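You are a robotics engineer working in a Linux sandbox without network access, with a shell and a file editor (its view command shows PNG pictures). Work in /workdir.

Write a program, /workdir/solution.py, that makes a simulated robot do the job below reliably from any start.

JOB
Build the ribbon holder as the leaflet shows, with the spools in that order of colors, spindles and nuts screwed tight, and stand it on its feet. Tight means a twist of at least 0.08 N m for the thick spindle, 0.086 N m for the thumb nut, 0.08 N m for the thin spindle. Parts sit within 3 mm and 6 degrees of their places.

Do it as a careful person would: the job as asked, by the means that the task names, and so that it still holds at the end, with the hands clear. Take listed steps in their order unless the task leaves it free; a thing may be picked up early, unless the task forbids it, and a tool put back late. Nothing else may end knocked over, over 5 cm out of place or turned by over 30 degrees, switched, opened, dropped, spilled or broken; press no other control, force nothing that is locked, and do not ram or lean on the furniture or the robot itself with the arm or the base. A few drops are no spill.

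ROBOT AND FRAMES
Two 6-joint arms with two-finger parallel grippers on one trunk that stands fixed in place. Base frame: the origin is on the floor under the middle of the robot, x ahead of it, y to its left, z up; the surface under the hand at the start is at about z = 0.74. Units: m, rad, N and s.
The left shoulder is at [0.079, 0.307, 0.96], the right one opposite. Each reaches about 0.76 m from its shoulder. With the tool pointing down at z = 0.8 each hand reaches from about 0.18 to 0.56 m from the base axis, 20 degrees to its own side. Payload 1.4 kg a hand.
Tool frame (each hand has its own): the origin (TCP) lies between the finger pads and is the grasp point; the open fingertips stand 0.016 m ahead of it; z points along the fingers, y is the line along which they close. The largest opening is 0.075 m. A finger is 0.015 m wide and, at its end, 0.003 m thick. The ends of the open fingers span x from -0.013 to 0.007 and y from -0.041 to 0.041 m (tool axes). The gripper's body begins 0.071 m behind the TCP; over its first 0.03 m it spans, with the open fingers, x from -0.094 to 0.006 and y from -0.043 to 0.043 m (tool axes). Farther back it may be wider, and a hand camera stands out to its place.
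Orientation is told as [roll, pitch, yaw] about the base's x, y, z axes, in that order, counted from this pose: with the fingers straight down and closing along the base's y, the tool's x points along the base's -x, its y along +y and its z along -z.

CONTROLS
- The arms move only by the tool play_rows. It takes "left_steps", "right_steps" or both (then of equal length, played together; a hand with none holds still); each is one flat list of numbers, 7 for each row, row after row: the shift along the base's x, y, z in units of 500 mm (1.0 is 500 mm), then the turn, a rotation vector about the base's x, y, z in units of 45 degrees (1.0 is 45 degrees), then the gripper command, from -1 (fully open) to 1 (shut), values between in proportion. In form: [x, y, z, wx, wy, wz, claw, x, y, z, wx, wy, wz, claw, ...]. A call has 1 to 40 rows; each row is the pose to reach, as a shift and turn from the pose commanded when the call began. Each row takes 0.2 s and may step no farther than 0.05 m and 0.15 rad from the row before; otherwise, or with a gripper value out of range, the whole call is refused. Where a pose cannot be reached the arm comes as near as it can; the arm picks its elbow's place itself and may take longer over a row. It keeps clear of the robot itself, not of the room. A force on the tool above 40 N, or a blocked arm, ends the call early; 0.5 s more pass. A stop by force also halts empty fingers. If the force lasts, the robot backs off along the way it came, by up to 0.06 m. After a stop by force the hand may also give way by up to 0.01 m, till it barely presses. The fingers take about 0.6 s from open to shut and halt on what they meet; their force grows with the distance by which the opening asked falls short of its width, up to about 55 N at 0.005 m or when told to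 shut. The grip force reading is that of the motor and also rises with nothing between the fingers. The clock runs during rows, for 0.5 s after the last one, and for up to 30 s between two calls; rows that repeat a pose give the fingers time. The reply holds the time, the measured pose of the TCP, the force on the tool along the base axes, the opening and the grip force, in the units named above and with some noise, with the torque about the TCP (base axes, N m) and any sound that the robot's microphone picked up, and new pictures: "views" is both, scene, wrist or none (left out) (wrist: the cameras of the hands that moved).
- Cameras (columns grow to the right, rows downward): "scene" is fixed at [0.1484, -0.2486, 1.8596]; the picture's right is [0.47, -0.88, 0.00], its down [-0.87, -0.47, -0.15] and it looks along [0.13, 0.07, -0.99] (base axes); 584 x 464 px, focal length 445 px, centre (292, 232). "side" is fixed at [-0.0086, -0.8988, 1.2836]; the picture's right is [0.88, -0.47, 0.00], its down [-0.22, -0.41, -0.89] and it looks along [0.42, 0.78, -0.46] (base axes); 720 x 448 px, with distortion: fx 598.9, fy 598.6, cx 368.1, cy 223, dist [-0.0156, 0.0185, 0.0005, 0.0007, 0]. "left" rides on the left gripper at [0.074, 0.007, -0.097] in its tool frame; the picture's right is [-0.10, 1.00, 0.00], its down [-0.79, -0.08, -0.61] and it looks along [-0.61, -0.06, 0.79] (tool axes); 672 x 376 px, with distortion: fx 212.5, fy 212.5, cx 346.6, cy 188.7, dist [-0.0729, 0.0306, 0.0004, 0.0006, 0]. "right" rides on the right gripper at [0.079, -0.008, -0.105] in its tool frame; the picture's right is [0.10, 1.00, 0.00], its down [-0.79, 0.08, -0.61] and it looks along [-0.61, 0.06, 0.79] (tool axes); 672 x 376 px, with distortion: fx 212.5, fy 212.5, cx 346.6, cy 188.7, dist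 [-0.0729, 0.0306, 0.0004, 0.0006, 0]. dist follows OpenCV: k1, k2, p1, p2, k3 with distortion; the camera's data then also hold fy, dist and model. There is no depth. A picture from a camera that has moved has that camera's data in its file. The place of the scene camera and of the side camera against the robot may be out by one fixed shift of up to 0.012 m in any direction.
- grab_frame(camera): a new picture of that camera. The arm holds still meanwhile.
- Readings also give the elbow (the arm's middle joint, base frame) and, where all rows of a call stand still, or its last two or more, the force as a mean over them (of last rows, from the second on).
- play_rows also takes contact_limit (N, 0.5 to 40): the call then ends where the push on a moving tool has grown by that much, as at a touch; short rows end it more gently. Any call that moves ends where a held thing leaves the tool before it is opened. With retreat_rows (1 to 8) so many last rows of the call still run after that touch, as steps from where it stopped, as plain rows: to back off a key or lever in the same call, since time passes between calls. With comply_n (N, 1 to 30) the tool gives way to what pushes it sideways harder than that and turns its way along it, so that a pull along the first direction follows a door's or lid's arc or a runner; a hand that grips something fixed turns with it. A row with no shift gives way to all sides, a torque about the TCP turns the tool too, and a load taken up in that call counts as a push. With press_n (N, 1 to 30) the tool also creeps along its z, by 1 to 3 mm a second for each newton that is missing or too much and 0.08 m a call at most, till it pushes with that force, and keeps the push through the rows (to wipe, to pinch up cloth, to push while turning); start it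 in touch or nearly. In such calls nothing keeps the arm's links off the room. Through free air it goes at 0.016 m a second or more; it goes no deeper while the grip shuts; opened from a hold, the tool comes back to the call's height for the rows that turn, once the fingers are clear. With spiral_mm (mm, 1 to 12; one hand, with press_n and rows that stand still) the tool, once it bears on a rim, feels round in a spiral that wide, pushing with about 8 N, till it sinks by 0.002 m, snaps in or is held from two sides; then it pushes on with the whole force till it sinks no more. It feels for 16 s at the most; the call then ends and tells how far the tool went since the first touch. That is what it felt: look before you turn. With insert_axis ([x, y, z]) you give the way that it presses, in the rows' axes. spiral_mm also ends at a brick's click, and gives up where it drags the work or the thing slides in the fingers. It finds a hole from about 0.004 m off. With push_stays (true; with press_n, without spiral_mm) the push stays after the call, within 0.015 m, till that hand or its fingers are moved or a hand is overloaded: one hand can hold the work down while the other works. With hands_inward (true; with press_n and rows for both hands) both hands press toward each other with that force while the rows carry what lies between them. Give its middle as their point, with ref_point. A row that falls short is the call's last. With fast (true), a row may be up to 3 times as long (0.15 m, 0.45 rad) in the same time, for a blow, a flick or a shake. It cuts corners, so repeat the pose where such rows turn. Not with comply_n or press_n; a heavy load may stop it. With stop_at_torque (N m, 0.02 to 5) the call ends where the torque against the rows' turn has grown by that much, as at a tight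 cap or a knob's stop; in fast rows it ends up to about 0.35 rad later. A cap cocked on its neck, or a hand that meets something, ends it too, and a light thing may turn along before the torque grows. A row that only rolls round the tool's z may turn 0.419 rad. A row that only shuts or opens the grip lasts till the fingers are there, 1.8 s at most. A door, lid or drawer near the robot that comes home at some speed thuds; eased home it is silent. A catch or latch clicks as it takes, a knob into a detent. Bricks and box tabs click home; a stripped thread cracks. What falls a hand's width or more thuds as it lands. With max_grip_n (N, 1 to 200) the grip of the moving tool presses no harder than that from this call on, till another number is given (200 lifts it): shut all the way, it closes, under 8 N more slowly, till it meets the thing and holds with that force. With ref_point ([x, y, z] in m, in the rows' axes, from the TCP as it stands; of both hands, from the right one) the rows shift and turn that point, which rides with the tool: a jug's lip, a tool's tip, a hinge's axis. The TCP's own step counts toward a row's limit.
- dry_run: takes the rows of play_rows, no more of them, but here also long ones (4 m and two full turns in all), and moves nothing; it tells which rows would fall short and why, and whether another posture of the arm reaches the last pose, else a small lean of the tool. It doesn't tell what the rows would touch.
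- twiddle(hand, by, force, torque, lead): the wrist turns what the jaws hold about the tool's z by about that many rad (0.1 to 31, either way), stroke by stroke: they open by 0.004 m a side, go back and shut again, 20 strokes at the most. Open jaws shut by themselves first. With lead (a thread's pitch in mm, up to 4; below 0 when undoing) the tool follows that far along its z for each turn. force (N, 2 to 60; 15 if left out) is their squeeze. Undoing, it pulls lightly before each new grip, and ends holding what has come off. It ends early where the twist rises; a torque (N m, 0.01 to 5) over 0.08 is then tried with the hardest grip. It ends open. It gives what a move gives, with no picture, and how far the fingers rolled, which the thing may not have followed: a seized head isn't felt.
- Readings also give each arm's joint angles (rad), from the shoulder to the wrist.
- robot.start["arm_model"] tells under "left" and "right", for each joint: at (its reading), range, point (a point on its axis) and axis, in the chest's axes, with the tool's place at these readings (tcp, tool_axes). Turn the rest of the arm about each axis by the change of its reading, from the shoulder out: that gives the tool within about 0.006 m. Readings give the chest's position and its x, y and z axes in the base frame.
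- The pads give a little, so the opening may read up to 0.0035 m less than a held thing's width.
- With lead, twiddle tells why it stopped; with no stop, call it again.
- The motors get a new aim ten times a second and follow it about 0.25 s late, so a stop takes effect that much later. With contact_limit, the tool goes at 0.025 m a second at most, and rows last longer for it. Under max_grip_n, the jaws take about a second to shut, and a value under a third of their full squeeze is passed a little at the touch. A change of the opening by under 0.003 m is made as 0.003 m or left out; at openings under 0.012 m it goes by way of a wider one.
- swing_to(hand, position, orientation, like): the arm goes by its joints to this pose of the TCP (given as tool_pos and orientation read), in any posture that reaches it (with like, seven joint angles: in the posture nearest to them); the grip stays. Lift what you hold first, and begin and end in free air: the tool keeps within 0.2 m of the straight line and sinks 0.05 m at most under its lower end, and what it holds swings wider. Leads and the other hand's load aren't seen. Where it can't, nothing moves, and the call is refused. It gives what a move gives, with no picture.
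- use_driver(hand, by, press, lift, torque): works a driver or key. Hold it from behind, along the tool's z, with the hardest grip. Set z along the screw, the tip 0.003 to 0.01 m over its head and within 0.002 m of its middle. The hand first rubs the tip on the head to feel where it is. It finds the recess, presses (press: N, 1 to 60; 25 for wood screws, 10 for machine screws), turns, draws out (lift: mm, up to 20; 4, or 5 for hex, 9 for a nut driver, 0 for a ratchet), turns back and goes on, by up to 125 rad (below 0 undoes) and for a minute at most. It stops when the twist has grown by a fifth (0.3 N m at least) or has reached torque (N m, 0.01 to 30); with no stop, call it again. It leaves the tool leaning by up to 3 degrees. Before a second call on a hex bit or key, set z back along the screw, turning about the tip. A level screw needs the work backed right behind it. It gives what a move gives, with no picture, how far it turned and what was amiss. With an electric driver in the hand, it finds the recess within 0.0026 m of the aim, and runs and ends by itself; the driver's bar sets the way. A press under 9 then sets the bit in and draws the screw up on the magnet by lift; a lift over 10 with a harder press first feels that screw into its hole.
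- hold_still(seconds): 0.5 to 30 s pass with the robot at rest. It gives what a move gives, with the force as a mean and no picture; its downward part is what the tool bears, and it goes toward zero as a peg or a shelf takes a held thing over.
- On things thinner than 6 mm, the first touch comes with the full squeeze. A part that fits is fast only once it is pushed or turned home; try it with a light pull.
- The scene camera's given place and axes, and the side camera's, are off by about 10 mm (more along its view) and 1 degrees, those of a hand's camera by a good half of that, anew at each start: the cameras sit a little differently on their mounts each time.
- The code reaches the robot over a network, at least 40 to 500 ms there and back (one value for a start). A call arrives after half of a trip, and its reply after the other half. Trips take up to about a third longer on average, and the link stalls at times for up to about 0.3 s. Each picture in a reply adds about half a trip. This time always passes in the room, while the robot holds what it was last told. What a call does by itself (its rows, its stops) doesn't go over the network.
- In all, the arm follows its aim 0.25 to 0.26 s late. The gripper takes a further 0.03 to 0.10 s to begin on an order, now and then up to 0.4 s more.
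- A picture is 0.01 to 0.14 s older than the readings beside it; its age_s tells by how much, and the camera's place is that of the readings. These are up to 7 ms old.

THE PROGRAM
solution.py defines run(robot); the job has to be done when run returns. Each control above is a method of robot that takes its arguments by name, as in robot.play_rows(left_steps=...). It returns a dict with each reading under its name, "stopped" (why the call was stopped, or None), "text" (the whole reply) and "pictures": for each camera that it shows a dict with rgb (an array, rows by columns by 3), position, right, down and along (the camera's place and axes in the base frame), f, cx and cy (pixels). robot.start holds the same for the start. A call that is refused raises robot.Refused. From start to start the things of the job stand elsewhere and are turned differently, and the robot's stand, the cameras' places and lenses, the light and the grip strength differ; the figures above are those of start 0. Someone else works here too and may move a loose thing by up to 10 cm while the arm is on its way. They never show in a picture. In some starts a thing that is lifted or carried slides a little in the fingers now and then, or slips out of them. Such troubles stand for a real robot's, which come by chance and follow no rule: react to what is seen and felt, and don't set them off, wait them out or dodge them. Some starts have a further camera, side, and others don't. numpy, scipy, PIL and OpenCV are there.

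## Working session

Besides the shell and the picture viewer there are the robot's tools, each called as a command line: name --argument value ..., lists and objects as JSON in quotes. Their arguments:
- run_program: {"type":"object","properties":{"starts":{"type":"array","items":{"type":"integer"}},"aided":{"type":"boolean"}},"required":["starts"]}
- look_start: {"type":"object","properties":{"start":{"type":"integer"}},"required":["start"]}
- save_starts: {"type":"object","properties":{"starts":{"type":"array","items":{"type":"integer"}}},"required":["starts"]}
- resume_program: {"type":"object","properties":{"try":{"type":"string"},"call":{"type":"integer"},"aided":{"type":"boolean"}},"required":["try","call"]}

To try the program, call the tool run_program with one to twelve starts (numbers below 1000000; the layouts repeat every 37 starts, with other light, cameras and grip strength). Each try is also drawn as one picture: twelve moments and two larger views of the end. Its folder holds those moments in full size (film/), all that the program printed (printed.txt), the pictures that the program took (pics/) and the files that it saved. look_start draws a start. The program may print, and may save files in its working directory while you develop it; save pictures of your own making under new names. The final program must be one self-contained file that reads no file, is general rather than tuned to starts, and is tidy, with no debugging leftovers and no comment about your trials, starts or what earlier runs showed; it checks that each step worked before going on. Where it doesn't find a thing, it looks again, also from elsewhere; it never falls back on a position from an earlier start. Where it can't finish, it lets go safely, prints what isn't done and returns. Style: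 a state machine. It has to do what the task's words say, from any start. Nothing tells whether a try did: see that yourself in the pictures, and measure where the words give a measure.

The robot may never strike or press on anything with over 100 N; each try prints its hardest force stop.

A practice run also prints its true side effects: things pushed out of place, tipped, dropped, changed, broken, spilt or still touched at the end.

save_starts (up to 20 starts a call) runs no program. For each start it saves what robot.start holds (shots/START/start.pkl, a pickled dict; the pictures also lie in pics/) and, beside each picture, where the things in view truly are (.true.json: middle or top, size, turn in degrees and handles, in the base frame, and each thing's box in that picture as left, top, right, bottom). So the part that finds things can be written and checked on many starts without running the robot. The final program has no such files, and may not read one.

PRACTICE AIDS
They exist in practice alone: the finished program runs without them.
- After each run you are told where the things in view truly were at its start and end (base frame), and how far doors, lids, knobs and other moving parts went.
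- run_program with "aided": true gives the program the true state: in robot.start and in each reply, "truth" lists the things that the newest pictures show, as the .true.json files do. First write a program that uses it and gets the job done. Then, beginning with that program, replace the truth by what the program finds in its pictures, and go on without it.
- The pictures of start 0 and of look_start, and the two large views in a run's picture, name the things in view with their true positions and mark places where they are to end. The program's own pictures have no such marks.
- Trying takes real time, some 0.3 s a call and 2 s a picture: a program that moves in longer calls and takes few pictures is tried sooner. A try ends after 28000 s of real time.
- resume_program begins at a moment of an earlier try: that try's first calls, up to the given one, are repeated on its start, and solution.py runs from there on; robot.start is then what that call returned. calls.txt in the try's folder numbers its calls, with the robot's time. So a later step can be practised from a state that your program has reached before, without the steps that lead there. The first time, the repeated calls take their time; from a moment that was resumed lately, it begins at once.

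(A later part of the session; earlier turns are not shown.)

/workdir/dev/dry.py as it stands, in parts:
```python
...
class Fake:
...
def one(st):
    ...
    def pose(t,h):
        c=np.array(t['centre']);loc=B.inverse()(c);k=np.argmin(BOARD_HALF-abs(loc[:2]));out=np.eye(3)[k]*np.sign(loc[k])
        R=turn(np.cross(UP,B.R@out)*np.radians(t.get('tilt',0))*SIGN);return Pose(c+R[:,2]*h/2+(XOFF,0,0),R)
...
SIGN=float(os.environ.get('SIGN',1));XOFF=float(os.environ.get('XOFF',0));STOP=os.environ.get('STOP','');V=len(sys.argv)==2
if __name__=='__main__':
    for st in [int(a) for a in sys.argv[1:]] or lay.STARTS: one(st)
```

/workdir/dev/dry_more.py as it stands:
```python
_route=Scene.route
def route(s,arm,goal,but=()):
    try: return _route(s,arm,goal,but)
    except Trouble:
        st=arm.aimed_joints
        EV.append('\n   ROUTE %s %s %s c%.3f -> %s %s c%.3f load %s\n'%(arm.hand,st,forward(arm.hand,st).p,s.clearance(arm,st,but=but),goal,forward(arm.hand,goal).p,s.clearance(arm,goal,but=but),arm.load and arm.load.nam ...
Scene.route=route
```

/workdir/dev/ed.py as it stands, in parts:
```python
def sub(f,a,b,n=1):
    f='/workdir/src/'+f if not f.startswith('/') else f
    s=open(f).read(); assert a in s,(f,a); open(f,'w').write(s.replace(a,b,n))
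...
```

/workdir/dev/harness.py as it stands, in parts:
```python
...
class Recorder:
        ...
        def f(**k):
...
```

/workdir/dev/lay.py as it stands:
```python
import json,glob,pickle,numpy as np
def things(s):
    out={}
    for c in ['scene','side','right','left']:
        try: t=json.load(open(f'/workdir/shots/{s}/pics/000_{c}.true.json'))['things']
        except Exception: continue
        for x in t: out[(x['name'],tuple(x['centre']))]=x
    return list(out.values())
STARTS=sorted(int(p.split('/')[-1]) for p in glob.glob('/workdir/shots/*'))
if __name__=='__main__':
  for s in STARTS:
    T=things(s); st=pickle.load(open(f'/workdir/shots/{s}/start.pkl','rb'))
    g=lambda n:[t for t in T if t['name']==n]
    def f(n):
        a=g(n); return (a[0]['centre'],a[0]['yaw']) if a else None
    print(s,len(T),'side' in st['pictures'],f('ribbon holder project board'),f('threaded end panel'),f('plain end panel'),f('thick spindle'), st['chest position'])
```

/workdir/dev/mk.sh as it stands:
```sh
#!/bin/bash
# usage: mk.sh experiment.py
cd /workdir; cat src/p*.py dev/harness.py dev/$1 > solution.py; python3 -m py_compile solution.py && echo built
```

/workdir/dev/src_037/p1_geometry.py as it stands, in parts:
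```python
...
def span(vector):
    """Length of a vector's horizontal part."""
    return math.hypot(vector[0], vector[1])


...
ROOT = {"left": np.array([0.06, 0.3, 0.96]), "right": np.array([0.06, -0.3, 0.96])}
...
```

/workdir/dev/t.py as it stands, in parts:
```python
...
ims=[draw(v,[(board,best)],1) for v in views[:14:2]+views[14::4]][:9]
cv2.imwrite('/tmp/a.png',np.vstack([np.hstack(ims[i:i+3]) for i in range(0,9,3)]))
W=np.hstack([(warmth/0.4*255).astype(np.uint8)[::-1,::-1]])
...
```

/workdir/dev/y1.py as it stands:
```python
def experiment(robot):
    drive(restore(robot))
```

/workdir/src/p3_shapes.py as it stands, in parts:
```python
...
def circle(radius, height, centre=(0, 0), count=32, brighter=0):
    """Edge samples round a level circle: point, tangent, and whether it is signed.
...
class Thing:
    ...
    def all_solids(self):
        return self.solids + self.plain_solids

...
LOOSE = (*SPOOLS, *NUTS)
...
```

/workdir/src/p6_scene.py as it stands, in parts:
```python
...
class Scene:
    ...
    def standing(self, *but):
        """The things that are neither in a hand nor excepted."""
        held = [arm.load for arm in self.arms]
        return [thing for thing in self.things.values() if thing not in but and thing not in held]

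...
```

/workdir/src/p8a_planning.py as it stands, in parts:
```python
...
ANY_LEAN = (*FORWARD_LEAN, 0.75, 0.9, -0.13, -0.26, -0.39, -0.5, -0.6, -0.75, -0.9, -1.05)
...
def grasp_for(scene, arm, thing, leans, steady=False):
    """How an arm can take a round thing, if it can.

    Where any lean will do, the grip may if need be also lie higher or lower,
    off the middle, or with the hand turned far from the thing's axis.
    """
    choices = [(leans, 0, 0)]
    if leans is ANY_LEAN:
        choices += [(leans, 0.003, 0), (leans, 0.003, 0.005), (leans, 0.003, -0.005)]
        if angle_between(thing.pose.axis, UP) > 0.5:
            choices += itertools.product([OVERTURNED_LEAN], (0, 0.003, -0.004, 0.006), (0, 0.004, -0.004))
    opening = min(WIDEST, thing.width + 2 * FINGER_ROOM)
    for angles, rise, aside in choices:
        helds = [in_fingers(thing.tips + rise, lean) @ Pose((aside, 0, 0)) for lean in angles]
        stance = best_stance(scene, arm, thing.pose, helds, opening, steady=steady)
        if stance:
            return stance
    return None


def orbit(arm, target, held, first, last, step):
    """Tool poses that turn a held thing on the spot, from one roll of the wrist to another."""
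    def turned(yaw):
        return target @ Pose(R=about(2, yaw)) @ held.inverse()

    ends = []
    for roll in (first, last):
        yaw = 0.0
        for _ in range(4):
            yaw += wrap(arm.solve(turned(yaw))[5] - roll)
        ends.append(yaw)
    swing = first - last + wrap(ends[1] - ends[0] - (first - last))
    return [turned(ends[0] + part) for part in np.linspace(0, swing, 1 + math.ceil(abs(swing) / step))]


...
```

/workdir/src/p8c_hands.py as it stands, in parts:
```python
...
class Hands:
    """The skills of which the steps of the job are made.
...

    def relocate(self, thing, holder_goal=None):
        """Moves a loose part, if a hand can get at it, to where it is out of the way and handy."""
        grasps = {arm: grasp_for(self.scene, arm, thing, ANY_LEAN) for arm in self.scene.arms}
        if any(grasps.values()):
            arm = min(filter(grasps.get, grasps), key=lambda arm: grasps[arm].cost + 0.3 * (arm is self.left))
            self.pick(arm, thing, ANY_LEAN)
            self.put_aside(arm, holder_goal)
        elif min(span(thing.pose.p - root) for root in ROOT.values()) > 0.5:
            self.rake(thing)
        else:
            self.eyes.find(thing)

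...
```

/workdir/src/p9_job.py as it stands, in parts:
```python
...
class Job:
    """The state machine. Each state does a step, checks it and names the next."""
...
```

```bash
cd /workdir/dev; cat > dbg3.py <<'EOF'
import sys,os; st=int(sys.argv[1]); sys.argv=['x','1','1']
exec(open('dry.py').read().split("if __name__")[0])
def top(job):
    sc=job.scene;im=np.full((450,900,3),255,np.uint8);f=lambda p:(int(450-p[1]*750),int(560-p[0]*750))
    for t in [sc.board,*job.things.values()]:
        for s in (t.all_solids[:3] if t is sc.board else t.solids[:1]):
            cv2.polylines(im,[cv2.convexHull(np.array([f(p) for p in t.pose(s.corners)]))],True,(0,0,0))
        cv2.putText(im,t.name[:4],f(t.pose.p),0,0.4,(0,0,255))
    for h in ROOT:
        for r in (0.44,0.53): cv2.circle(im,f(ROOT[h]),int(r*750),(200,160,100))
    return im
IM=[];_pa=Hands.put_aside
def pa(s,a,*k):
    t=a.load;p=t.pose.p.copy();_pa(s,a,*k);print(a.hand,t.name,p,'->',t.pose.p)
Hands.put_aside=pa
_g2=Job.gather
def g(s): IM.append(top(s));return _g2(s)
Job.gather=g
job=one(st);IM.append(top(job));cv2.imwrite('/tmp/a.png',np.vstack(IM[:1]+IM[-1:]))
t=job.part
for a in job.arms:
    g=grasp_for(job.scene,a,t,ANY_LEAN);print(a.hand,g and (g.cost,g.pose.axis))
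EOF
python3 dbg3.py 23
```

```text
right teal [0.397 0.029 0.769] -> [ 0.472 -0.351  0.769]
left purple [0.686 0.314 0.769] -> [ 0.492 -0.066  0.769]
left orange [0.648 0.237 0.769] -> [0.449 0.055 0.769]
right nut 1 [ 0.504 -0.196  0.765] -> [ 0.474 -0.231  0.765]
left pink [0.417 0.357 0.769] -> [0.436 0.145 0.769]
left pink [0.436 0.145 0.769] -> [0.436 0.145 0.769]
left pink [0.436 0.145 0.769] -> [0.436 0.145 0.769]
left pink [0.436 0.145 0.769] -> [0.436 0.145 0.769]
23 t 512 calls 206 pics 30 cpu 25 room -0.02 body 9.000 R drag-thr(0.37,-0.08) LLRLLLL FAIL take_part ['pink'] Trouble("the right hand can't get at the pink")
left (np.float64(0.014696571334589008), array([ 0.,  0., -1.]))
right (np.float64(0.9444503139396911), array([ 0.678,  0.392, -0.622]))
```

View /tmp/a.png

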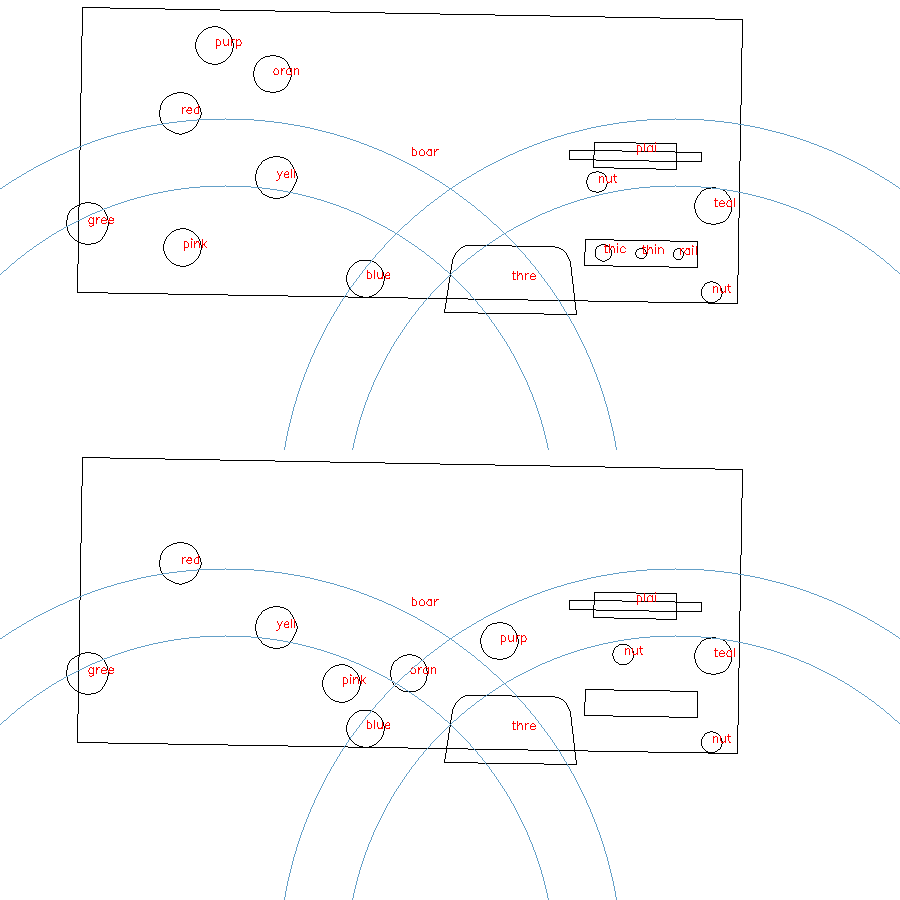

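```bash
cd /workdir/dev; cat > e1.py <<'EOF'
from ed import *
sub('p8c_hands.py','''    def relocate(self, thing, holder_goal=None):
        """Moves a loose part, if a hand can get at it, to where it is out of the way and handy."""''','''    def relocate(self, thing, holder_goal=None, bias=0.3):
        """Moves a loose part, if a hand can get at it, to where it is out of the way and handy.

        `bias` is how much worse the right hand's grasp may be than the left one's.
        """''')
sub('p8c_hands.py','''grasps[arm].cost + 0.3 * (arm is self.left))''','''grasps[arm].cost + bias * (arm is self.left))''')
sub('p8c_hands.py','''        for _ in range(4):
            if thing.name in LOOSE and not grasp_for(self.scene, self.right, thing, leans):
                self.relocate(thing)
''','''        for attempt in range(5):
            if thing.name not in LOOSE or grasp_for(self.scene, self.right, thing, leans):
                break
            between = [other for other in self.scene.standing(thing) if other.name in LOOSE
                       and 0.46 < span(other.pose.p - ROOT["right"]) < span(thing.pose.p - ROOT["right"])]
            if attempt > 1 and between:
                self.relocate(min(between, key=lambda other: abs(other.pose.p[1])), bias=2.0)
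            self.relocate(thing, bias=2.0 if attempt else 0.3)
''')
sub('p8a_planning.py','''(0, 0.003, -0.004, 0.006), (0, 0.004, -0.004))''','''(0, 0.003, -0.004, 0.006), (0, 0.004, -0.004, -0.008))''')
EOF
python3 e1.py; (XOFF=-0.004 python3 dry.py 24 34 35 36 > /tmp/o1 2>&1 & XOFF=0 python3 dry.py 23 22 25 7 > /tmp/o2 2>&1; wait); cat /tmp/o1 /tmp/o2; grep -n "FINGER =\|FINGERS\|^PALM\|FINGERTIPS" -A3 ../src/p3_shapes.py | head -30
```

```text
24 t 1415 calls 604 pics 84 cpu 99 room -0.02 body -0.002  drag-thr(0.26,-0.03) LRLLLLLL r-lead(0.38,0.11,-82)  r-lead(0.28,-0.01,-99) RRL r-lead(0.38,0.11,-81)  
34 t 1268 calls 511 pics 80 cpu 35 room -0.02 body 0.084 R drag-thr(0.38,-0.17) RLLLL r-lead(0.49,-0.00,-97)  r-lead(0.35,-0.11,-97) R r-lead(0.49,-0.00,-97)  
35 t 1290 calls 509 pics 80 cpu 36 room -0.02 body 9.000 R drag-thr(0.43,-0.25) RLLLL r-lead(0.49,-0.01,-98)  r-lead(0.42,-0.21,-132) R r-lead(0.58,-0.21,-122)  
36 t 1425 calls 551 pics 83 cpu 46 room 0.00 body 0.052 RR drag-thr(0.33,-0.08) LLLLLLLL r-lead(0.45,0.06,-89)  r-lead(0.36,-0.08,-124)  r-lead(0.49,-0.00,-98)  
23 t 1383 calls 541 pics 82 cpu 59 room -0.02 body 9.000 R drag-thr(0.37,-0.08) LLRLRLLL r-lead(0.45,0.05,-90)  r-lead(0.42,-0.10,-124)  r-lead(0.49,-0.01,-98)  
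22 t 1288 calls 532 pics 79 cpu 53 room -0.02 body 0.023  drag-thr(0.36,-0.09) LLLLLLL r-lead(0.49,-0.00,-98)  r-lead(0.35,-0.08,-115)  r-lead(0.49,-0.00,-98)  
25 t 1351 calls 528 pics 82 cpu 40 room -0.02 body 9.000 RR drag-thr(0.39,-0.18) RLLLLL r-lead(0.54,-0.07,-106)  r-lead(0.41,-0.18,-140) R r-lead(0.57,-0.13,-114)  
7 t 1303 calls 534 pics 80 cpu 44 room -0.03 body 0.007  drag-thr(0.35,-0.09) LLLLLLL r-lead(0.48,0.00,-98)  r-lead(0.36,-0.07,-132) R r-lead(0.48,0.00,-98)  
212:FINGER = np.array([(0.007, 0, 0.016), (0.007, 0.003, 0.016), (-0.013, 0, 0.016),
213-                   (-0.013, 0.003, 0.016), (0.006, 0, -0.071), (0.006, 0.018, -0.06),
214-                   (-0.09, 0, -0.06), (-0.09, 0.018, -0.06), (-0.09, 0, -0.071)])
215:FINGERS = {side: Solid(FINGER * (1, side, 1)) for side in (-1, 1)}
216:PALM = box((-0.094, -0.045, -0.101), (0.006, 0.045, -0.069))
217-TRUNK = box((-0.3, -0.43, 0), (0.167, 0.43, 0.866))
218-
219-
--
222:    fingers = [finger.skin(0.008) + (0, side * opening / 2, 0) for side, finger in FINGERS.items()]
223-    return np.vstack([*fingers, PALM.skin(0.014)])
```

```bash
cd /workdir/dev && ./mk.sh y1.py && rm -rf src_038 && cp -r ../src src_038
```

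```text
built
```

run_program --starts '[20,21,23,24,26,28,29,30,31,35,81,78]' --aided true

```text
start 20: the program ran to its end; ended at 2259 s after 843 calls; force stops 0; side effects: none; picture: runs/038_start20/film.png
truly, at the start (base frame, m): threaded end panel middle [0.416, 0.011, 0.755], turned -93.0 degrees; broad ribbon spool middle [0.524, 0.097, 0.765], turned -118.0 degrees; broad ribbon spool middle [0.528, 0.196, 0.765], turned -95.0 degrees; broad ribbon spool middle [0.443, 0.222, 0.765], turned -3.0 degrees; narrow ribbon spool middle [0.236, 0.001, 0.758], turned -102.0 degrees; narrow ribbon spool middle [0.273, 0.446, 0.759], turned -108.0 degrees; narrow ribbon spool middle [0.256, 0.231, 0.759], turned -164.0 degrees; narrow ribbon spool middle [0.297, 0.075, 0.759], turned -27.0 degrees; narrow ribbon spool middle [0.312, -0.02, 0.759], turned 71.0 degrees; cross rail middle [0.286, -0.342, 0.815], turned -93.0 degrees; plain end panel middle [0.419, -0.29, 0.794], turned -93.0 degrees; thick spindle middle [0.292, -0.243, 0.822], turned -93.0 degrees; thumb nut middle [0.571, 0.013, 0.757], turned 82.0 degrees; thin spindle middle [0.289, -0.293, 0.822], turned -93.0 degrees; thumb nut middle [0.482, -0.203, 0.757], turned -143.0 degrees; ribbon holder project board middle [0.431, 0.01, 0.752], turned -93.0 degrees
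truly, at the end (base frame, m): threaded end panel middle [0.319, -0.166, 0.796], turned 107.0 degrees; broad ribbon spool middle [0.329, -0.121, 0.801], turned 107.0 degrees; broad ribbon spool middle [0.362, -0.111, 0.801], turned -72.0 degrees; broad ribbon spool middle [0.394, -0.102, 0.8], turned -70.0 degrees; narrow ribbon spool middle [0.346, -0.199, 0.803], turned 106.0 degrees; narrow ribbon spool middle [0.365, -0.194, 0.803], turned 107.0 degrees; narrow ribbon spool middle [0.385, -0.188, 0.803], turned -76.0 degrees; narrow ribbon spool middle [0.404, -0.182, 0.802], turned -58.0 degrees; narrow ribbon spool middle [0.423, -0.176, 0.802], turned -73.0 degrees; cross rail middle [0.374, -0.15, 0.764], turned 106.0 degrees; plain end panel middle [0.43, -0.133, 0.794], turned 107.0 degrees; thick spindle middle [0.369, -0.109, 0.802], turned -75.0 degrees; thumb nut middle [0.455, -0.166, 0.803], turned 108.0 degrees; thin spindle middle [0.393, -0.185, 0.804], turned 106.0 degrees; thumb nut middle [0.432, -0.09, 0.801], turned 106.0 degrees

start 21: the program ran to its end; ended at 2417 s after 793 calls; force stops 1, the hardest at 40 N; side effects: none; picture: runs/038_start21/film.png
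truly, at the start (base frame, m): threaded end panel middle [0.434, -0.002, 0.755], turned -90.0 degrees; broad ribbon spool middle [0.494, 0.404, 0.765], turned 69.0 degrees; broad ribbon spool middle [0.583, 0.366, 0.765], turned -61.0 degrees; broad ribbon spool middle [0.342, 0.396, 0.765], turned 28.0 degrees; narrow ribbon spool middle [0.452, 0.196, 0.759], turned -76.0 degrees; narrow ribbon spool middle [0.536, 0.133, 0.759], turned -173.0 degrees; narrow ribbon spool middle [0.548, 0.252, 0.759], turned -28.0 degrees; narrow ribbon spool middle [0.25, 0.337, 0.756], turned 106.0 degrees; narrow ribbon spool middle [0.315, 0.049, 0.759], turned -16.0 degrees; cross rail middle [0.322, -0.361, 0.815], turned -90.0 degrees; plain end panel middle [0.453, -0.302, 0.794], turned -90.0 degrees; thick spindle middle [0.323, -0.261, 0.822], turned -90.0 degrees; thumb nut middle [0.404, -0.13, 0.757], turned 117.0 degrees; thin spindle middle [0.323, -0.311, 0.822], turned -90.0 degrees; thumb nut middle [0.588, 0.008, 0.757], turned 103.0 degrees; ribbon holder project board middle [0.449, -0.002, 0.752], turned -90.0 degrees
truly, at the end (base frame, m): threaded end panel middle [0.352, -0.122, 0.755], turned -73.0 degrees; broad ribbon spool middle [0.494, 0.404, 0.765], turned 69.0 degrees; broad ribbon spool middle [0.583, 0.366, 0.765], turned -61.0 degrees; broad ribbon spool middle [0.342, 0.396, 0.765], turned 28.0 degrees; narrow ribbon spool middle [0.452, 0.196, 0.759], turned -76.0 degrees; narrow ribbon spool middle [0.536, 0.133, 0.759], turned -173.0 degrees; narrow ribbon spool middle [0.548, 0.252, 0.759], turned -28.0 degrees; narrow ribbon spool middle [0.3, 0.147, 0.759], turned -164.0 degrees; narrow ribbon spool middle [0.315, 0.049, 0.759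], turned -16.0 degrees; cross rail middle [0.323, -0.361, 0.815], turned -90.0 degrees; plain end panel middle [0.453, -0.302, 0.794], turned -90.0 degrees; thick spindle middle [0.371, -0.158, 0.82], turned 0.0 degrees; thumb nut middle [0.383, -0.284, 0.757], turned 102.0 degrees; thin spindle middle [0.192, -0.265, 0.747], turned 60.0 degrees; thumb nut middle [0.481, -0.105, 0.757], turned 118.0 degrees
start_thread: the thin is not to be seen in the fingers.
start_thread: the thin is not to be seen in the fingers.
start_thread: the thin is not to be seen in the fingers.
start_thread: the thin is not to be seen in the fingers.
start_thread: the thin is not to be seen in the fingers.
start_thread: the right arm was stopped: stopped in row 11 (right hand): the force on the tool passed its limit at 40 N (the readings are from after the stop); the commanded pose is now the measured one.
check_part: the thin is not at its place.
take_part: the thin is not where it seemed to be.
take_part: the thin is not where it seemed to be.
take_part: the thin is not where it seemed to be.
take_part: the thin is not where it seemed to be.
Not mounted: thin, rail, pink, orange, teal, blue, purple, red, yellow, green, plain panel, nut 1, nut 2.
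The holder has not been stood on its feet.

start 23: the program ran to its end; ended at 2466 s after 848 calls; force stops 0; side effects: none; picture: runs/038_start23/film.png
truly, at the start (base frame, m): threaded end panel middle [0.524, 0.053, 0.755], turned -91.0 degrees; broad ribbon spool middle [0.596, 0.36, 0.765], turned 119.0 degrees; broad ribbon spool middle [0.51, 0.232, 0.765], turned -114.0 degrees; broad ribbon spool middle [0.449, 0.483, 0.765], turned 175.0 degrees; narrow ribbon spool middle [0.375, 0.113, 0.759], turned 27.0 degrees; narrow ribbon spool middle [0.417, 0.357, 0.759], turned 126.0 degrees; narrow ribbon spool middle [0.686, 0.314, 0.759], turned -138.0 degrees; narrow ribbon spool middle [0.397, 0.029, 0.759], turned 172.0 degrees; narrow ribbon spool middle [0.648, 0.237, 0.759], turned -177.0 degrees; cross rail middle [0.41, -0.305, 0.815], turned -91.0 degrees; plain end panel middle [0.54, -0.247, 0.794], turned -91.0 degrees; thick spindle middle [0.411, -0.205, 0.822], turned -91.0 degrees; thumb nut middle [0.504, -0.196, 0.757], turned 103.0 degrees; thin spindle middle [0.41, -0.255, 0.822], turned -91.0 degrees; thumb nut middle [0.357, -0.349, 0.757], turned -133.0 degrees; ribbon holder project board middle [0.539, 0.053, 0.752], turned -91.0 degrees
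truly, at the end (base frame, m): threaded end panel middle [0.371, -0.173, 0.796], turned 92.0 degrees; broad ribbon spool middle [0.392, -0.133, 0.801], turned -92.0 degrees; broad ribbon spool middle [0.425, -0.131, 0.801], turned 97.0 degrees; broad ribbon spool middle [0.458, -0.131, 0.8], turned 93.0 degrees; narrow ribbon spool middle [0.388, -0.212, 0.803], turned 90.0 degrees; narrow ribbon spool middle [0.408, -0.212, 0.802], turned -88.0 degrees; narrow ribbon spool middle [0.428, -0.211, 0.802], turned -90.0 degrees; narrow ribbon spool middle [0.448, -0.21, 0.802], turned -84.0 degrees; narrow ribbon spool middle [0.468, -0.21, 0.802], turned -90.0 degrees; cross rail middle [0.428, -0.171, 0.764], turned 93.0 degrees; plain end panel middle [0.487, -0.17, 0.794], turned -88.0 degrees; thick spindle middle [0.434, -0.131, 0.802], turned -92.0 degrees; thumb nut middle [0.499, -0.129, 0.801], turned -88.0 degrees; thin spindle middle [0.437, -0.211, 0.803], turned 91.0 degrees; thumb nut middle [0.502, -0.209, 0.802], turned -91.0 degrees

start 24: the program ran to its end; ended at 3083 s after 1015 calls; force stops 0; side effects: none; picture: runs/038_start24/film.png
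truly, at the start (base frame, m): threaded end panel middle [0.384, 0.093, 0.755], turned -90.0 degrees; broad ribbon spool middle [0.511, 0.461, 0.765], turned -161.0 degrees; broad ribbon spool middle [0.281, 0.304, 0.765], turned 147.0 degrees; broad ribbon spool middle [0.358, 0.396, 0.765], turned 178.0 degrees; narrow ribbon spool middle [0.522, 0.183, 0.759], turned -34.0 degrees; narrow ribbon spool middle [0.207, 0.428, 0.759], turned 18.0 degrees; narrow ribbon spool middle [0.511, 0.306, 0.759], turned -172.0 degrees; narrow ribbon spool middle [0.356, 0.482, 0.759], turned 125.0 degrees; narrow ribbon spool middle [0.211, 0.183, 0.759], turned 60.0 degrees; cross rail middle [0.277, -0.268, 0.815], turned -90.0 degrees; plain end panel middle [0.406, -0.207, 0.794], turned -90.0 degrees; thick spindle middle [0.276, -0.168, 0.822], turned -90.0 degrees; thumb nut middle [0.197, -0.185, 0.754], turned 92.0 degrees; thin spindle middle [0.277, -0.218, 0.822], turned -90.0 degrees; thumb nut middle [0.534, 0.099, 0.757], turned 90.0 degrees; ribbon holder project board middle [0.399, 0.093, 0.752], turned -90.0 degrees
truly, at the end (base frame, m): threaded end panel middle [0.278, 0.003, 0.755], turned 178.0 degrees; broad ribbon spool middle [0.237, -0.002, 0.777], turned 63.0 degrees; broad ribbon spool middle [0.237, -0.002, 0.81], turned 75.0 degrees; broad ribbon spool middle [0.237, -0.002, 0.843], turned 117.0 degrees; narrow ribbon spool middle [0.318, -0.006, 0.771], turned -94.0 degrees; narrow ribbon spool middle [0.317, -0.005, 0.791], turned -116.0 degrees; narrow ribbon spool middle [0.317, -0.006, 0.811], turned 98.0 degrees; narrow ribbon spool middle [0.317, -0.008, 0.831], turned 127.0 degrees; narrow ribbon spool middle [0.317, -0.007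, 0.851], turned 75.0 degrees; cross rail middle [0.279, 0.033, 0.813], turned 179.0 degrees; plain end panel middle [0.279, 0.003, 0.871], turned 178.0 degrees; thick spindle middle [0.237, -0.003, 0.82], turned -51.0 degrees; thumb nut middle [0.197, -0.185, 0.754], turned 92.0 degrees; thin spindle middle [0.317, -0.006, 0.82], turned -152.0 degrees; thumb nut middle [0.317, -0.006, 0.885], turned 133.0 degrees
take_part: the right hand can't get at the nut 2.
take_part: the right hand can't get at the nut 2.
take_part: the right hand can't get at the nut 2.
take_part: the right hand can't get at the nut 2.
take_part: the right hand can't get at the nut 2.
take_part: the right hand can't get at the nut 2.
take_part: the right hand can't get at the nut 2.
take_part: the right hand can't get at the nut 2.
take_part: the right hand can't get at the nut 2.
take_part: the right hand can't get at the nut 2.
take_part: the right hand can't get at the nut 2.
Not mounted: nut 2.
The holder has not been stood on its feet.

start 26: the program ran to its end; ended at 2473 s after 867 calls; force stops 0; side effects: none; picture: runs/038_start26/film.png
truly, at the start (base frame, m): threaded end panel middle [0.476, -0.034, 0.755], turned -92.0 degrees; broad ribbon spool middle [0.493, 0.118, 0.765], turned -63.0 degrees; broad ribbon spool middle [0.565, -0.023, 0.765], turned -97.0 degrees; broad ribbon spool middle [0.431, 0.353, 0.765], turned -143.0 degrees; narrow ribbon spool middle [0.622, 0.343, 0.759], turned -61.0 degrees; narrow ribbon spool middle [0.298, 0.196, 0.756], turned 91.0 degrees; narrow ribbon spool middle [0.603, 0.136, 0.759], turned 79.0 degrees; narrow ribbon spool middle [0.335, 0.265, 0.759], turned 79.0 degrees; narrow ribbon spool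 middle [0.309, -0.084, 0.759], turned 171.0 degrees; cross rail middle [0.354, -0.39, 0.815], turned -92.0 degrees; plain end panel middle [0.486, -0.335, 0.794], turned -92.0 degrees; thick spindle middle [0.357, -0.29, 0.822], turned -92.0 degrees; thumb nut middle [0.557, -0.091, 0.757], turned 75.0 degrees; thin spindle middle [0.355, -0.34, 0.822], turned -92.0 degrees; thumb nut middle [0.392, -0.041, 0.757], turned 96.0 degrees; ribbon holder project board middle [0.491, -0.035, 0.752], turned -92.0 degrees
truly, at the end (base frame, m): threaded end panel middle [0.346, -0.156, 0.796], turned 92.0 degrees; broad ribbon spool middle [0.366, -0.116, 0.801], turned -87.0 degrees; broad ribbon spool middle [0.399, -0.114, 0.801], turned -70.0 degrees; broad ribbon spool middle [0.432, -0.112, 0.8], turned 93.0 degrees; narrow ribbon spool middle [0.364, -0.196, 0.803], turned 92.0 degrees; narrow ribbon spool middle [0.384, -0.195, 0.803], turned -88.0 degrees; narrow ribbon spool middle [0.404, -0.194, 0.802], turned -92.0 degrees; narrow ribbon spool middle [0.424, -0.193, 0.802], turned -91.0 degrees; narrow ribbon spool middle [0.444, -0.192, 0.802], turned 93.0 degrees; cross rail middle [0.403, -0.155, 0.764], turned 92.0 degrees; plain end panel middle [0.461, -0.151, 0.794], turned -88.0 degrees; thick spindle middle [0.409, -0.114, 0.802], turned -88.0 degrees; thumb nut middle [0.474, -0.111, 0.801], turned -83.0 degrees; thin spindle middle [0.412, -0.194, 0.804], turned 91.0 degrees; thumb nut middle [0.477, -0.191, 0.803], turned -88.0 degrees
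look_closer: not to be seen: pink.

start 28: the program ran to its end; ended at 3031 s after 1075 calls; force stops 0; side effects: ribbon thick on the floor; picture: runs/038_start28/film.png
truly, at the start (base frame, m): threaded end panel middle [0.449, -0.113, 0.755], turned -90.0 degrees; broad ribbon spool middle [0.355, -0.138, 0.765], turned 78.0 degrees; broad ribbon spool middle [0.337, 0.251, 0.765], turned 174.0 degrees; broad ribbon spool middle [0.604, 0.142, 0.765], turned 177.0 degrees; narrow ribbon spool middle [0.432, -0.249, 0.759], turned 140.0 degrees; narrow ribbon spool middle [0.328, -0.052, 0.759], turned 19.0 degrees; narrow ribbon spool middle [0.529, 0.318, 0.759], turned -34.0 degrees; narrow ribbon spool middle [0.614, -0.003, 0.759], turned -124.0 degrees; narrow ribbon spool middle [0.363, 0.15, 0.759], turned -32.0 degrees; cross rail middle [0.338, -0.472, 0.815], turned -90.0 degrees; plain end panel middle [0.468, -0.413, 0.794], turned -90.0 degrees; thick spindle middle [0.338, -0.372, 0.822], turned -90.0 degrees; thumb nut middle [0.542, -0.462, 0.757], turned -60.0 degrees; thin spindle middle [0.338, -0.422, 0.822], turned -90.0 degrees; thumb nut middle [0.607, -0.119, 0.757], turned -90.0 degrees; ribbon holder project board middle [0.464, -0.113, 0.752], turned -90.0 degrees
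truly, at the end (base frame, m): threaded end panel middle [0.356, -0.11, 0.755], turned -97.0 degrees; broad ribbon spool middle [0.326, -0.276, 0.765], turned 93.0 degrees; broad ribbon spool middle [0.337, 0.251, 0.765], turned 174.0 degrees; broad ribbon spool middle [0.604, 0.142, 0.765], turned 177.0 degrees; narrow ribbon spool middle [0.432, -0.249, 0.759], turned 140.0 degrees; narrow ribbon spool middle [0.314, 0.051, 0.759], turned 18.0 degrees; narrow ribbon spool middle [0.529, 0.318, 0.759], turned -34.0 degrees; narrow ribbon spool middle [0.481, -0.135, 0.759], turned -47.0 degrees; narrow ribbon spool middle [0.363, 0.15, 0.759], turned -32.0 degrees; cross rail middle [0.338, -0.472, 0.815], turned -90.0 degrees; plain end panel middle [0.468, -0.413, 0.794], turned -90.0 degrees; thick spindle middle [0.118, -0.244, 0.011], turned -72.0 degrees; thumb nut middle [0.542, -0.462, 0.757], turned -60.0 degrees; thin spindle middle [0.328, -0.425, 0.822], turned -90.0 degrees; thumb nut middle [0.607, -0.119, 0.757], turned -90.0 degrees
look_closer: not to be seen: nut 2.
take_part: the thick is not where it seemed to be.
take_part: the thick is not where it seemed to be.
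take_part: the thick is not where it seemed to be.
take_part: the thick is not where it seemed to be.
take_part: the thick is not where it seemed to be.
take_part: the thick is not where it seemed to be.
take_part: the thick is not where it seemed to be.
take_part: the thick is not where it seemed to be.
take_part: the thick is not where it seemed to be.
take_part: the thick is not where it seemed to be.
Not mounted: thick, thin, rail, pink, orange, teal, blue, purple, red, yellow, green, plain panel, nut 1, nut 2.
The holder has not been stood on its feet.

start 29: the program ran to its end; ended at 2305 s after 857 calls; force stops 0; side effects: none; picture: runs/038_start29/film.png
truly, at the start (base frame, m): threaded end panel middle [0.488, -0.014, 0.755], turned -90.0 degrees; broad ribbon spool middle [0.657, 0.01, 0.765], turned 162.0 degrees; broad ribbon spool middle [0.465, 0.289, 0.765], turned 15.0 degrees; broad ribbon spool middle [0.549, 0.387, 0.765], turned 118.0 degrees; narrow ribbon spool middle [0.319, -0.048, 0.759], turned 136.0 degrees; narrow ribbon spool middle [0.402, 0.422, 0.759], turned -14.0 degrees; narrow ribbon spool middle [0.361, 0.151, 0.759], turned -61.0 degrees; narrow ribbon spool middle [0.329, 0.051, 0.759], turned -151.0 degrees; narrow ribbon spool middle [0.345, 0.308, 0.759], turned 11.0 degrees; cross rail middle [0.377, -0.373, 0.815], turned -90.0 degrees; plain end panel middle [0.507, -0.314, 0.794], turned -90.0 degrees; thick spindle middle [0.377, -0.273, 0.822], turned -90.0 degrees; thumb nut middle [0.289, -0.166, 0.748], turned -89.0 degrees; thin spindle middle [0.377, -0.323, 0.822], turned -90.0 degrees; thumb nut middle [0.429, -0.328, 0.757], turned -128.0 degrees; ribbon holder project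 board middle [0.503, -0.014, 0.752], turned -90.0 degrees
truly, at the end (base frame, m): threaded end panel middle [0.338, -0.239, 0.794], turned 94.0 degrees; broad ribbon spool middle [0.358, -0.198, 0.801], turned 74.0 degrees; broad ribbon spool middle [0.391, -0.195, 0.801], turned -86.0 degrees; broad ribbon spool middle [0.424, -0.193, 0.8], turned -88.0 degrees; narrow ribbon spool middle [0.357, -0.278, 0.801], turned 93.0 degrees; narrow ribbon spool middle [0.377, -0.277, 0.801], turned 93.0 degrees; narrow ribbon spool middle [0.397, -0.275, 0.8], turned 94.0 degrees; narrow ribbon spool middle [0.416, -0.273, 0.8], turned -87.0 degrees; narrow ribbon spool middle [0.436, -0.272, 0.8], turned -84.0 degrees; cross rail middle [0.396, -0.236, 0.763], turned 93.0 degrees; plain end panel middle [0.454, -0.232, 0.794], turned 94.0 degrees; thick spindle middle [0.4, -0.195, 0.802], turned -86.0 degrees; thumb nut middle [0.465, -0.19, 0.802], turned -87.0 degrees; thin spindle middle [0.405, -0.275, 0.802], turned 94.0 degrees; thumb nut middle [0.47, -0.27, 0.801], turned -85.0 degrees
take_part: the right hand can't get at the nut 2.

start 30: the program ran to its end; ended at 2060 s after 784 calls; force stops 0; side effects: none; picture: runs/038_start30/film.png
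truly, at the start (base frame, m): threaded end panel middle [0.431, -0.062, 0.755], turned -89.0 degrees; broad ribbon spool middle [0.292, 0.258, 0.765], turned 169.0 degrees; broad ribbon spool middle [0.442, 0.385, 0.764], turned 93.0 degrees; broad ribbon spool middle [0.485, 0.124, 0.765], turned 4.0 degrees; narrow ribbon spool middle [0.354, 0.372, 0.759], turned -125.0 degrees; narrow ribbon spool middle [0.525, 0.325, 0.759], turned 117.0 degrees; narrow ribbon spool middle [0.405, 0.219, 0.759], turned 5.0 degrees; narrow ribbon spool middle [0.571, 0.118, 0.759], turned -85.0 degrees; narrow ribbon spool middle [0.316, -0.041, 0.759], turned -147.0 degrees; cross rail middle [0.326, -0.424, 0.815], turned -89.0 degrees; plain end panel middle [0.455, -0.362, 0.794], turned -89.0 degrees; thick spindle middle [0.325, -0.324, 0.822], turned -89.0 degrees; thumb nut middle [0.394, -0.3, 0.757], turned -14.0 degrees; thin spindle middle [0.326, -0.374, 0.822], turned -89.0 degrees; thumb nut middle [0.537, -0.154, 0.757], turned 115.0 degrees; ribbon holder project board middle [0.446, -0.062, 0.752], turned -89.0 degrees
truly, at the end (base frame, m): threaded end panel middle [0.284, -0.211, 0.794], turned 92.0 degrees; broad ribbon spool middle [0.305, -0.17, 0.801], turned 90.0 degrees; broad ribbon spool middle [0.338, -0.169, 0.801], turned -88.0 degrees; broad ribbon spool middle [0.371, -0.168, 0.801], turned -88.0 degrees; narrow ribbon spool middle [0.301, -0.251, 0.801], turned -88.0 degrees; narrow ribbon spool middle [0.321, -0.25, 0.801], turned 92.0 degrees; narrow ribbon spool middle [0.342, -0.249, 0.801], turned -87.0 degrees; narrow ribbon spool middle [0.362, -0.248, 0.801], turned 92.0 degrees; narrow ribbon spool middle [0.382, -0.248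, 0.801], turned 92.0 degrees; cross rail middle [0.342, -0.21, 0.763], turned 91.0 degrees; plain end panel middle [0.4, -0.208, 0.794], turned -88.0 degrees; thick spindle middle [0.348, -0.169, 0.802], turned -88.0 degrees; thumb nut middle [0.415, -0.247, 0.803], turned 92.0 degrees; thin spindle middle [0.35, -0.249, 0.802], turned -88.0 degrees; thumb nut middle [0.413, -0.167, 0.803], turned -88.0 degrees

start 31: the program ran to its end; ended at 2229 s after 871 calls; force stops 0; side effects: none; picture: runs/038_start31/film.png
truly, at the start (base frame, m): threaded end panel middle [0.436, 0.095, 0.755], turned -91.0 degrees; broad ribbon spool middle [0.556, 0.301, 0.765], turned -80.0 degrees; broad ribbon spool middle [0.401, 0.245, 0.765], turned 11.0 degrees; broad ribbon spool middle [0.25, 0.497, 0.762], turned 131.0 degrees; narrow ribbon spool middle [0.325, 0.155, 0.759], turned 115.0 degrees; narrow ribbon spool middle [0.403, 0.325, 0.759], turned -119.0 degrees; narrow ribbon spool middle [0.546, 0.408, 0.759], turned 13.0 degrees; narrow ribbon spool middle [0.576, 0.21, 0.759], turned 74.0 degrees; narrow ribbon spool middle [0.251, 0.064, 0.757], turned 145.0 degrees; cross rail middle [0.322, -0.263, 0.815], turned -91.0 degrees; plain end panel middle [0.452, -0.205, 0.794], turned -91.0 degrees; thick spindle middle [0.323, -0.163, 0.822], turned -91.0 degrees; thumb nut middle [0.39, -0.203, 0.757], turned -15.0 degrees; thin spindle middle [0.322, -0.213, 0.822], turned -91.0 degrees; thumb nut middle [0.236, -0.334, 0.748], turned 89.0 degrees; ribbon holder project board middle [0.451, 0.095, 0.752], turned -91.0 degrees
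truly, at the end (base frame, m): threaded end panel middle [0.346, -0.086, 0.796], turned 108.0 degrees; broad ribbon spool middle [0.356, -0.041, 0.801], turned 17.0 degrees; broad ribbon spool middle [0.387, -0.031, 0.801], turned -72.0 degrees; broad ribbon spool middle [0.419, -0.021, 0.8], turned 108.0 degrees; narrow ribbon spool middle [0.374, -0.119, 0.803], turned -73.0 degrees; narrow ribbon spool middle [0.393, -0.113, 0.803], turned 107.0 degrees; narrow ribbon spool middle [0.412, -0.107, 0.802], turned -69.0 degrees; narrow ribbon spool middle [0.431, -0.101, 0.802], turned -72.0 degrees; narrow ribbon spool middle [0.45, -0.094, 0.802], turned -73.0 degrees; cross rail middle [0.401, -0.07, 0.764], turned -67.0 degrees; plain end panel middle [0.457, -0.051, 0.794], turned 108.0 degrees; thick spindle middle [0.396, -0.028, 0.802], turned -72.0 degrees; thumb nut middle [0.482, -0.084, 0.803], turned 110.0 degrees; thin spindle middle [0.42, -0.104, 0.804], turned 107.0 degrees; thumb nut middle [0.458, -0.008, 0.801], turned -81.0 degrees

start 35: the program ran to its end; ended at 2176 s after 818 calls; force stops 0; side effects: none; picture: runs/038_start35/film.png
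truly, at the start (base frame, m): threaded end panel middle [0.524, -0.133, 0.755], turned -91.0 degrees; broad ribbon spool middle [0.631, 0.009, 0.765], turned 126.0 degrees; broad ribbon spool middle [0.69, 0.116, 0.765], turned 40.0 degrees; broad ribbon spool middle [0.563, 0.199, 0.765], turned 171.0 degrees; narrow ribbon spool middle [0.336, -0.271, 0.756], turned -108.0 degrees; narrow ribbon spool middle [0.488, 0.112, 0.759], turned -162.0 degrees; narrow ribbon spool middle [0.503, 0.003, 0.759], turned 21.0 degrees; narrow ribbon spool middle [0.455, 0.201, 0.759], turned -85.0 degrees; narrow ribbon spool middle [0.402, -0.105, 0.759], turned -147.0 degrees; cross rail middle [0.41, -0.491, 0.815], turned -91.0 degrees; plain end panel middle [0.541, -0.433, 0.794], turned -91.0 degrees; thick spindle middle [0.411, -0.391, 0.822], turned -91.0 degrees; thumb nut middle [0.47, -0.457, 0.757], turned -41.0 degrees; thin spindle middle [0.411, -0.441, 0.822], turned -91.0 degrees; thumb nut middle [0.627, -0.251, 0.757], turned 44.0 degrees; ribbon holder project board middle [0.539, -0.133, 0.752], turned -91.0 degrees
truly, at the end (base frame, m): threaded end panel middle [0.374, -0.277, 0.794], turned 91.0 degrees; broad ribbon spool middle [0.396, -0.237, 0.801], turned 91.0 degrees; broad ribbon spool middle [0.429, -0.237, 0.8], turned -90.0 degrees; broad ribbon spool middle [0.462, -0.237, 0.8], turned 91.0 degrees; narrow ribbon spool middle [0.391, -0.317, 0.801], turned 90.0 degrees; narrow ribbon spool middle [0.411, -0.317, 0.801], turned -90.0 degrees; narrow ribbon spool middle [0.431, -0.317, 0.801], turned -88.0 degrees; narrow ribbon spool middle [0.451, -0.317, 0.801], turned -89.0 degrees; narrow ribbon spool middle [0.471, -0.316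, 0.8], turned -88.0 degrees; cross rail middle [0.432, -0.277, 0.764], turned 90.0 degrees; plain end panel middle [0.49, -0.276, 0.794], turned 91.0 degrees; thick spindle middle [0.439, -0.237, 0.802], turned -90.0 degrees; thumb nut middle [0.505, -0.316, 0.801], turned -90.0 degrees; thin spindle middle [0.439, -0.317, 0.802], turned 90.0 degrees; thumb nut middle [0.504, -0.236, 0.801], turned -89.0 degrees

start 81: the program ran to its end; ended at 2688 s after 911 calls; force stops 0; side effects: none; picture: runs/038_start81/film.png
truly, at the start (base frame, m): threaded end panel middle [0.379, 0.034, 0.755], turned -90.0 degrees; broad ribbon spool middle [0.504, 0.245, 0.765], turned -93.0 degrees; broad ribbon spool middle [0.544, 0.158, 0.765], turned -166.0 degrees; broad ribbon spool middle [0.35, 0.387, 0.765], turned 130.0 degrees; narrow ribbon spool middle [0.27, 0.063, 0.759], turned -109.0 degrees; narrow ribbon spool middle [0.446, 0.392, 0.759], turned 67.0 degrees; narrow ribbon spool middle [0.379, 0.168, 0.759], turned 155.0 degrees; narrow ribbon spool middle [0.195, 0.378, 0.756], turned 37.0 degrees; narrow ribbon spool middle [0.351, 0.252, 0.759], turned 73.0 degrees; cross rail middle [0.268, -0.326, 0.815], turned -90.0 degrees; plain end panel middle [0.398, -0.267, 0.794], turned -90.0 degrees; thick spindle middle [0.268, -0.226, 0.822], turned -90.0 degrees; thumb nut middle [0.241, -0.097, 0.757], turned 177.0 degrees; thin spindle middle [0.268, -0.276, 0.822], turned -90.0 degrees; thumb nut middle [0.469, -0.174, 0.757], turned 113.0 degrees; ribbon holder project board middle [0.394, 0.033, 0.752], turned -90.0 degrees
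truly, at the end (base frame, m): threaded end panel middle [0.294, -0.17, 0.794], turned 122.0 degrees; broad ribbon spool middle [0.293, -0.124, 0.801], turned -59.0 degrees; broad ribbon spool middle [0.321, -0.107, 0.801], turned 122.0 degrees; broad ribbon spool middle [0.349, -0.089, 0.801], turned 122.0 degrees; narrow ribbon spool middle [0.329, -0.196, 0.801], turned 122.0 degrees; narrow ribbon spool middle [0.346, -0.185, 0.801], turned -59.0 degrees; narrow ribbon spool middle [0.363, -0.175, 0.801], turned -58.0 degrees; narrow ribbon spool middle [0.38, -0.164, 0.801], turned -58.0 degrees; narrow ribbon spool middle [0.397, -0.153, 0.8], turned -58.0 degrees; cross rail middle [0.344, -0.14, 0.764], turned 121.0 degrees; plain end panel middle [0.393, -0.11, 0.794], turned 122.0 degrees; thick spindle middle [0.328, -0.102, 0.802], turned -58.0 degrees; thumb nut middle [0.384, -0.068, 0.802], turned -59.0 degrees; thin spindle middle [0.37, -0.17, 0.802], turned 121.0 degrees; thumb nut middle [0.426, -0.136, 0.802], turned -59.0 degrees
lay_on: a pose was out of the left arm's reach.
lay_on: a pose was out of the left arm's reach.
recover: a pose was out of the right arm's reach.
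lay_on: a pose was out of the left arm's reach.
lay_on: a pose was out of the left arm's reach.
lay_on: the plain panel doesn't go down.

start 78: the program ran to its end; ended at 3042 s after 1044 calls; force stops 0; side effects: ribbon nut1 is still touched; picture: runs/038_start78/film.png
truly, at the start (base frame, m): threaded end panel middle [0.408, 0.036, 0.755], turned -86.0 degrees; broad ribbon spool middle [0.569, 0.16, 0.765], turned 149.0 degrees; broad ribbon spool middle [0.259, 0.433, 0.765], turned -126.0 degrees; broad ribbon spool middle [0.361, 0.38, 0.765], turned -107.0 degrees; narrow ribbon spool middle [0.262, -0.086, 0.759], turned 131.0 degrees; narrow ribbon spool middle [0.508, 0.391, 0.759], turned -20.0 degrees; narrow ribbon spool middle [0.544, 0.275, 0.759], turned -93.0 degrees; narrow ribbon spool middle [0.443, 0.233, 0.759], turned 141.0 degrees; narrow ribbon spool middle [0.313, 0.015, 0.759], turned 104.0 degrees; cross rail middle [0.323, -0.331, 0.815], turned -86.0 degrees; plain end panel middle [0.448, -0.262, 0.794], turned -86.0 degrees; thick spindle middle [0.316, -0.231, 0.822], turned -86.0 degrees; thumb nut middle [0.294, 0.103, 0.757], turned -17.0 degrees; thin spindle middle [0.319, -0.281, 0.822], turned -86.0 degrees; thumb nut middle [0.235, -0.16, 0.751], turned 103.0 degrees; ribbon holder project board middle [0.423, 0.037, 0.752], turned -86.0 degrees
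truly, at the end (base frame, m): threaded end panel middle [0.341, -0.058, 0.755], turned -167.0 degrees; broad ribbon spool middle [0.304, -0.074, 0.777], turned 29.0 degrees; broad ribbon spool middle [0.304, -0.075, 0.81], turned 104.0 degrees; broad ribbon spool middle [0.304, -0.073, 0.843], turned -76.0 degrees; narrow ribbon spool middle [0.381, -0.056, 0.771], turned -140.0 degrees; narrow ribbon spool middle [0.382, -0.057, 0.791], turned -35.0 degrees; narrow ribbon spool middle [0.382, -0.057, 0.811], turned -94.0 degrees; narrow ribbon spool middle [0.381, -0.057, 0.831], turned 171.0 degrees; narrow ribbon spool middle [0.381, -0.057, 0.851], turned -33.0 degrees; cross rail middle [0.334, -0.029, 0.813], turned -162.0 degrees; plain end panel middle [0.341, -0.057, 0.871], turned 13.0 degrees; thick spindle middle [0.304, -0.074, 0.82], turned 64.0 degrees; thumb nut middle [0.382, -0.057, 0.885], turned 167.0 degrees; thin spindle middle [0.382, -0.057, 0.82], turned -144.0 degrees; thumb nut middle [0.032, -0.134, 0.148], turned 53.0 degrees
start_thread: the right arm was stopped: stopped in row 5 (right hand): the held thing left the tool; the commanded pose is now the measured one.
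check_part: the nut 1 is not at its place.
take_part: the right hand can't get at the nut 2.
take_part: the fingers missed the nut 2.
take_part: the right hand can't get at the nut 2.
take_part: the right hand can't get at the nut 2.
take_part: the right hand can't get at the nut 2.
take_part: the right hand can't get at the nut 2.
take_part: the right hand can't get at the nut 2.
take_part: the right hand can't get at the nut 2.
take_part: the right hand can't get at the nut 2.
take_part: the right hand can't get at the nut 2.
take_part: the right hand can't get at the nut 2.
Not mounted: nut 2.
The holder has not been stood on its feet.
```

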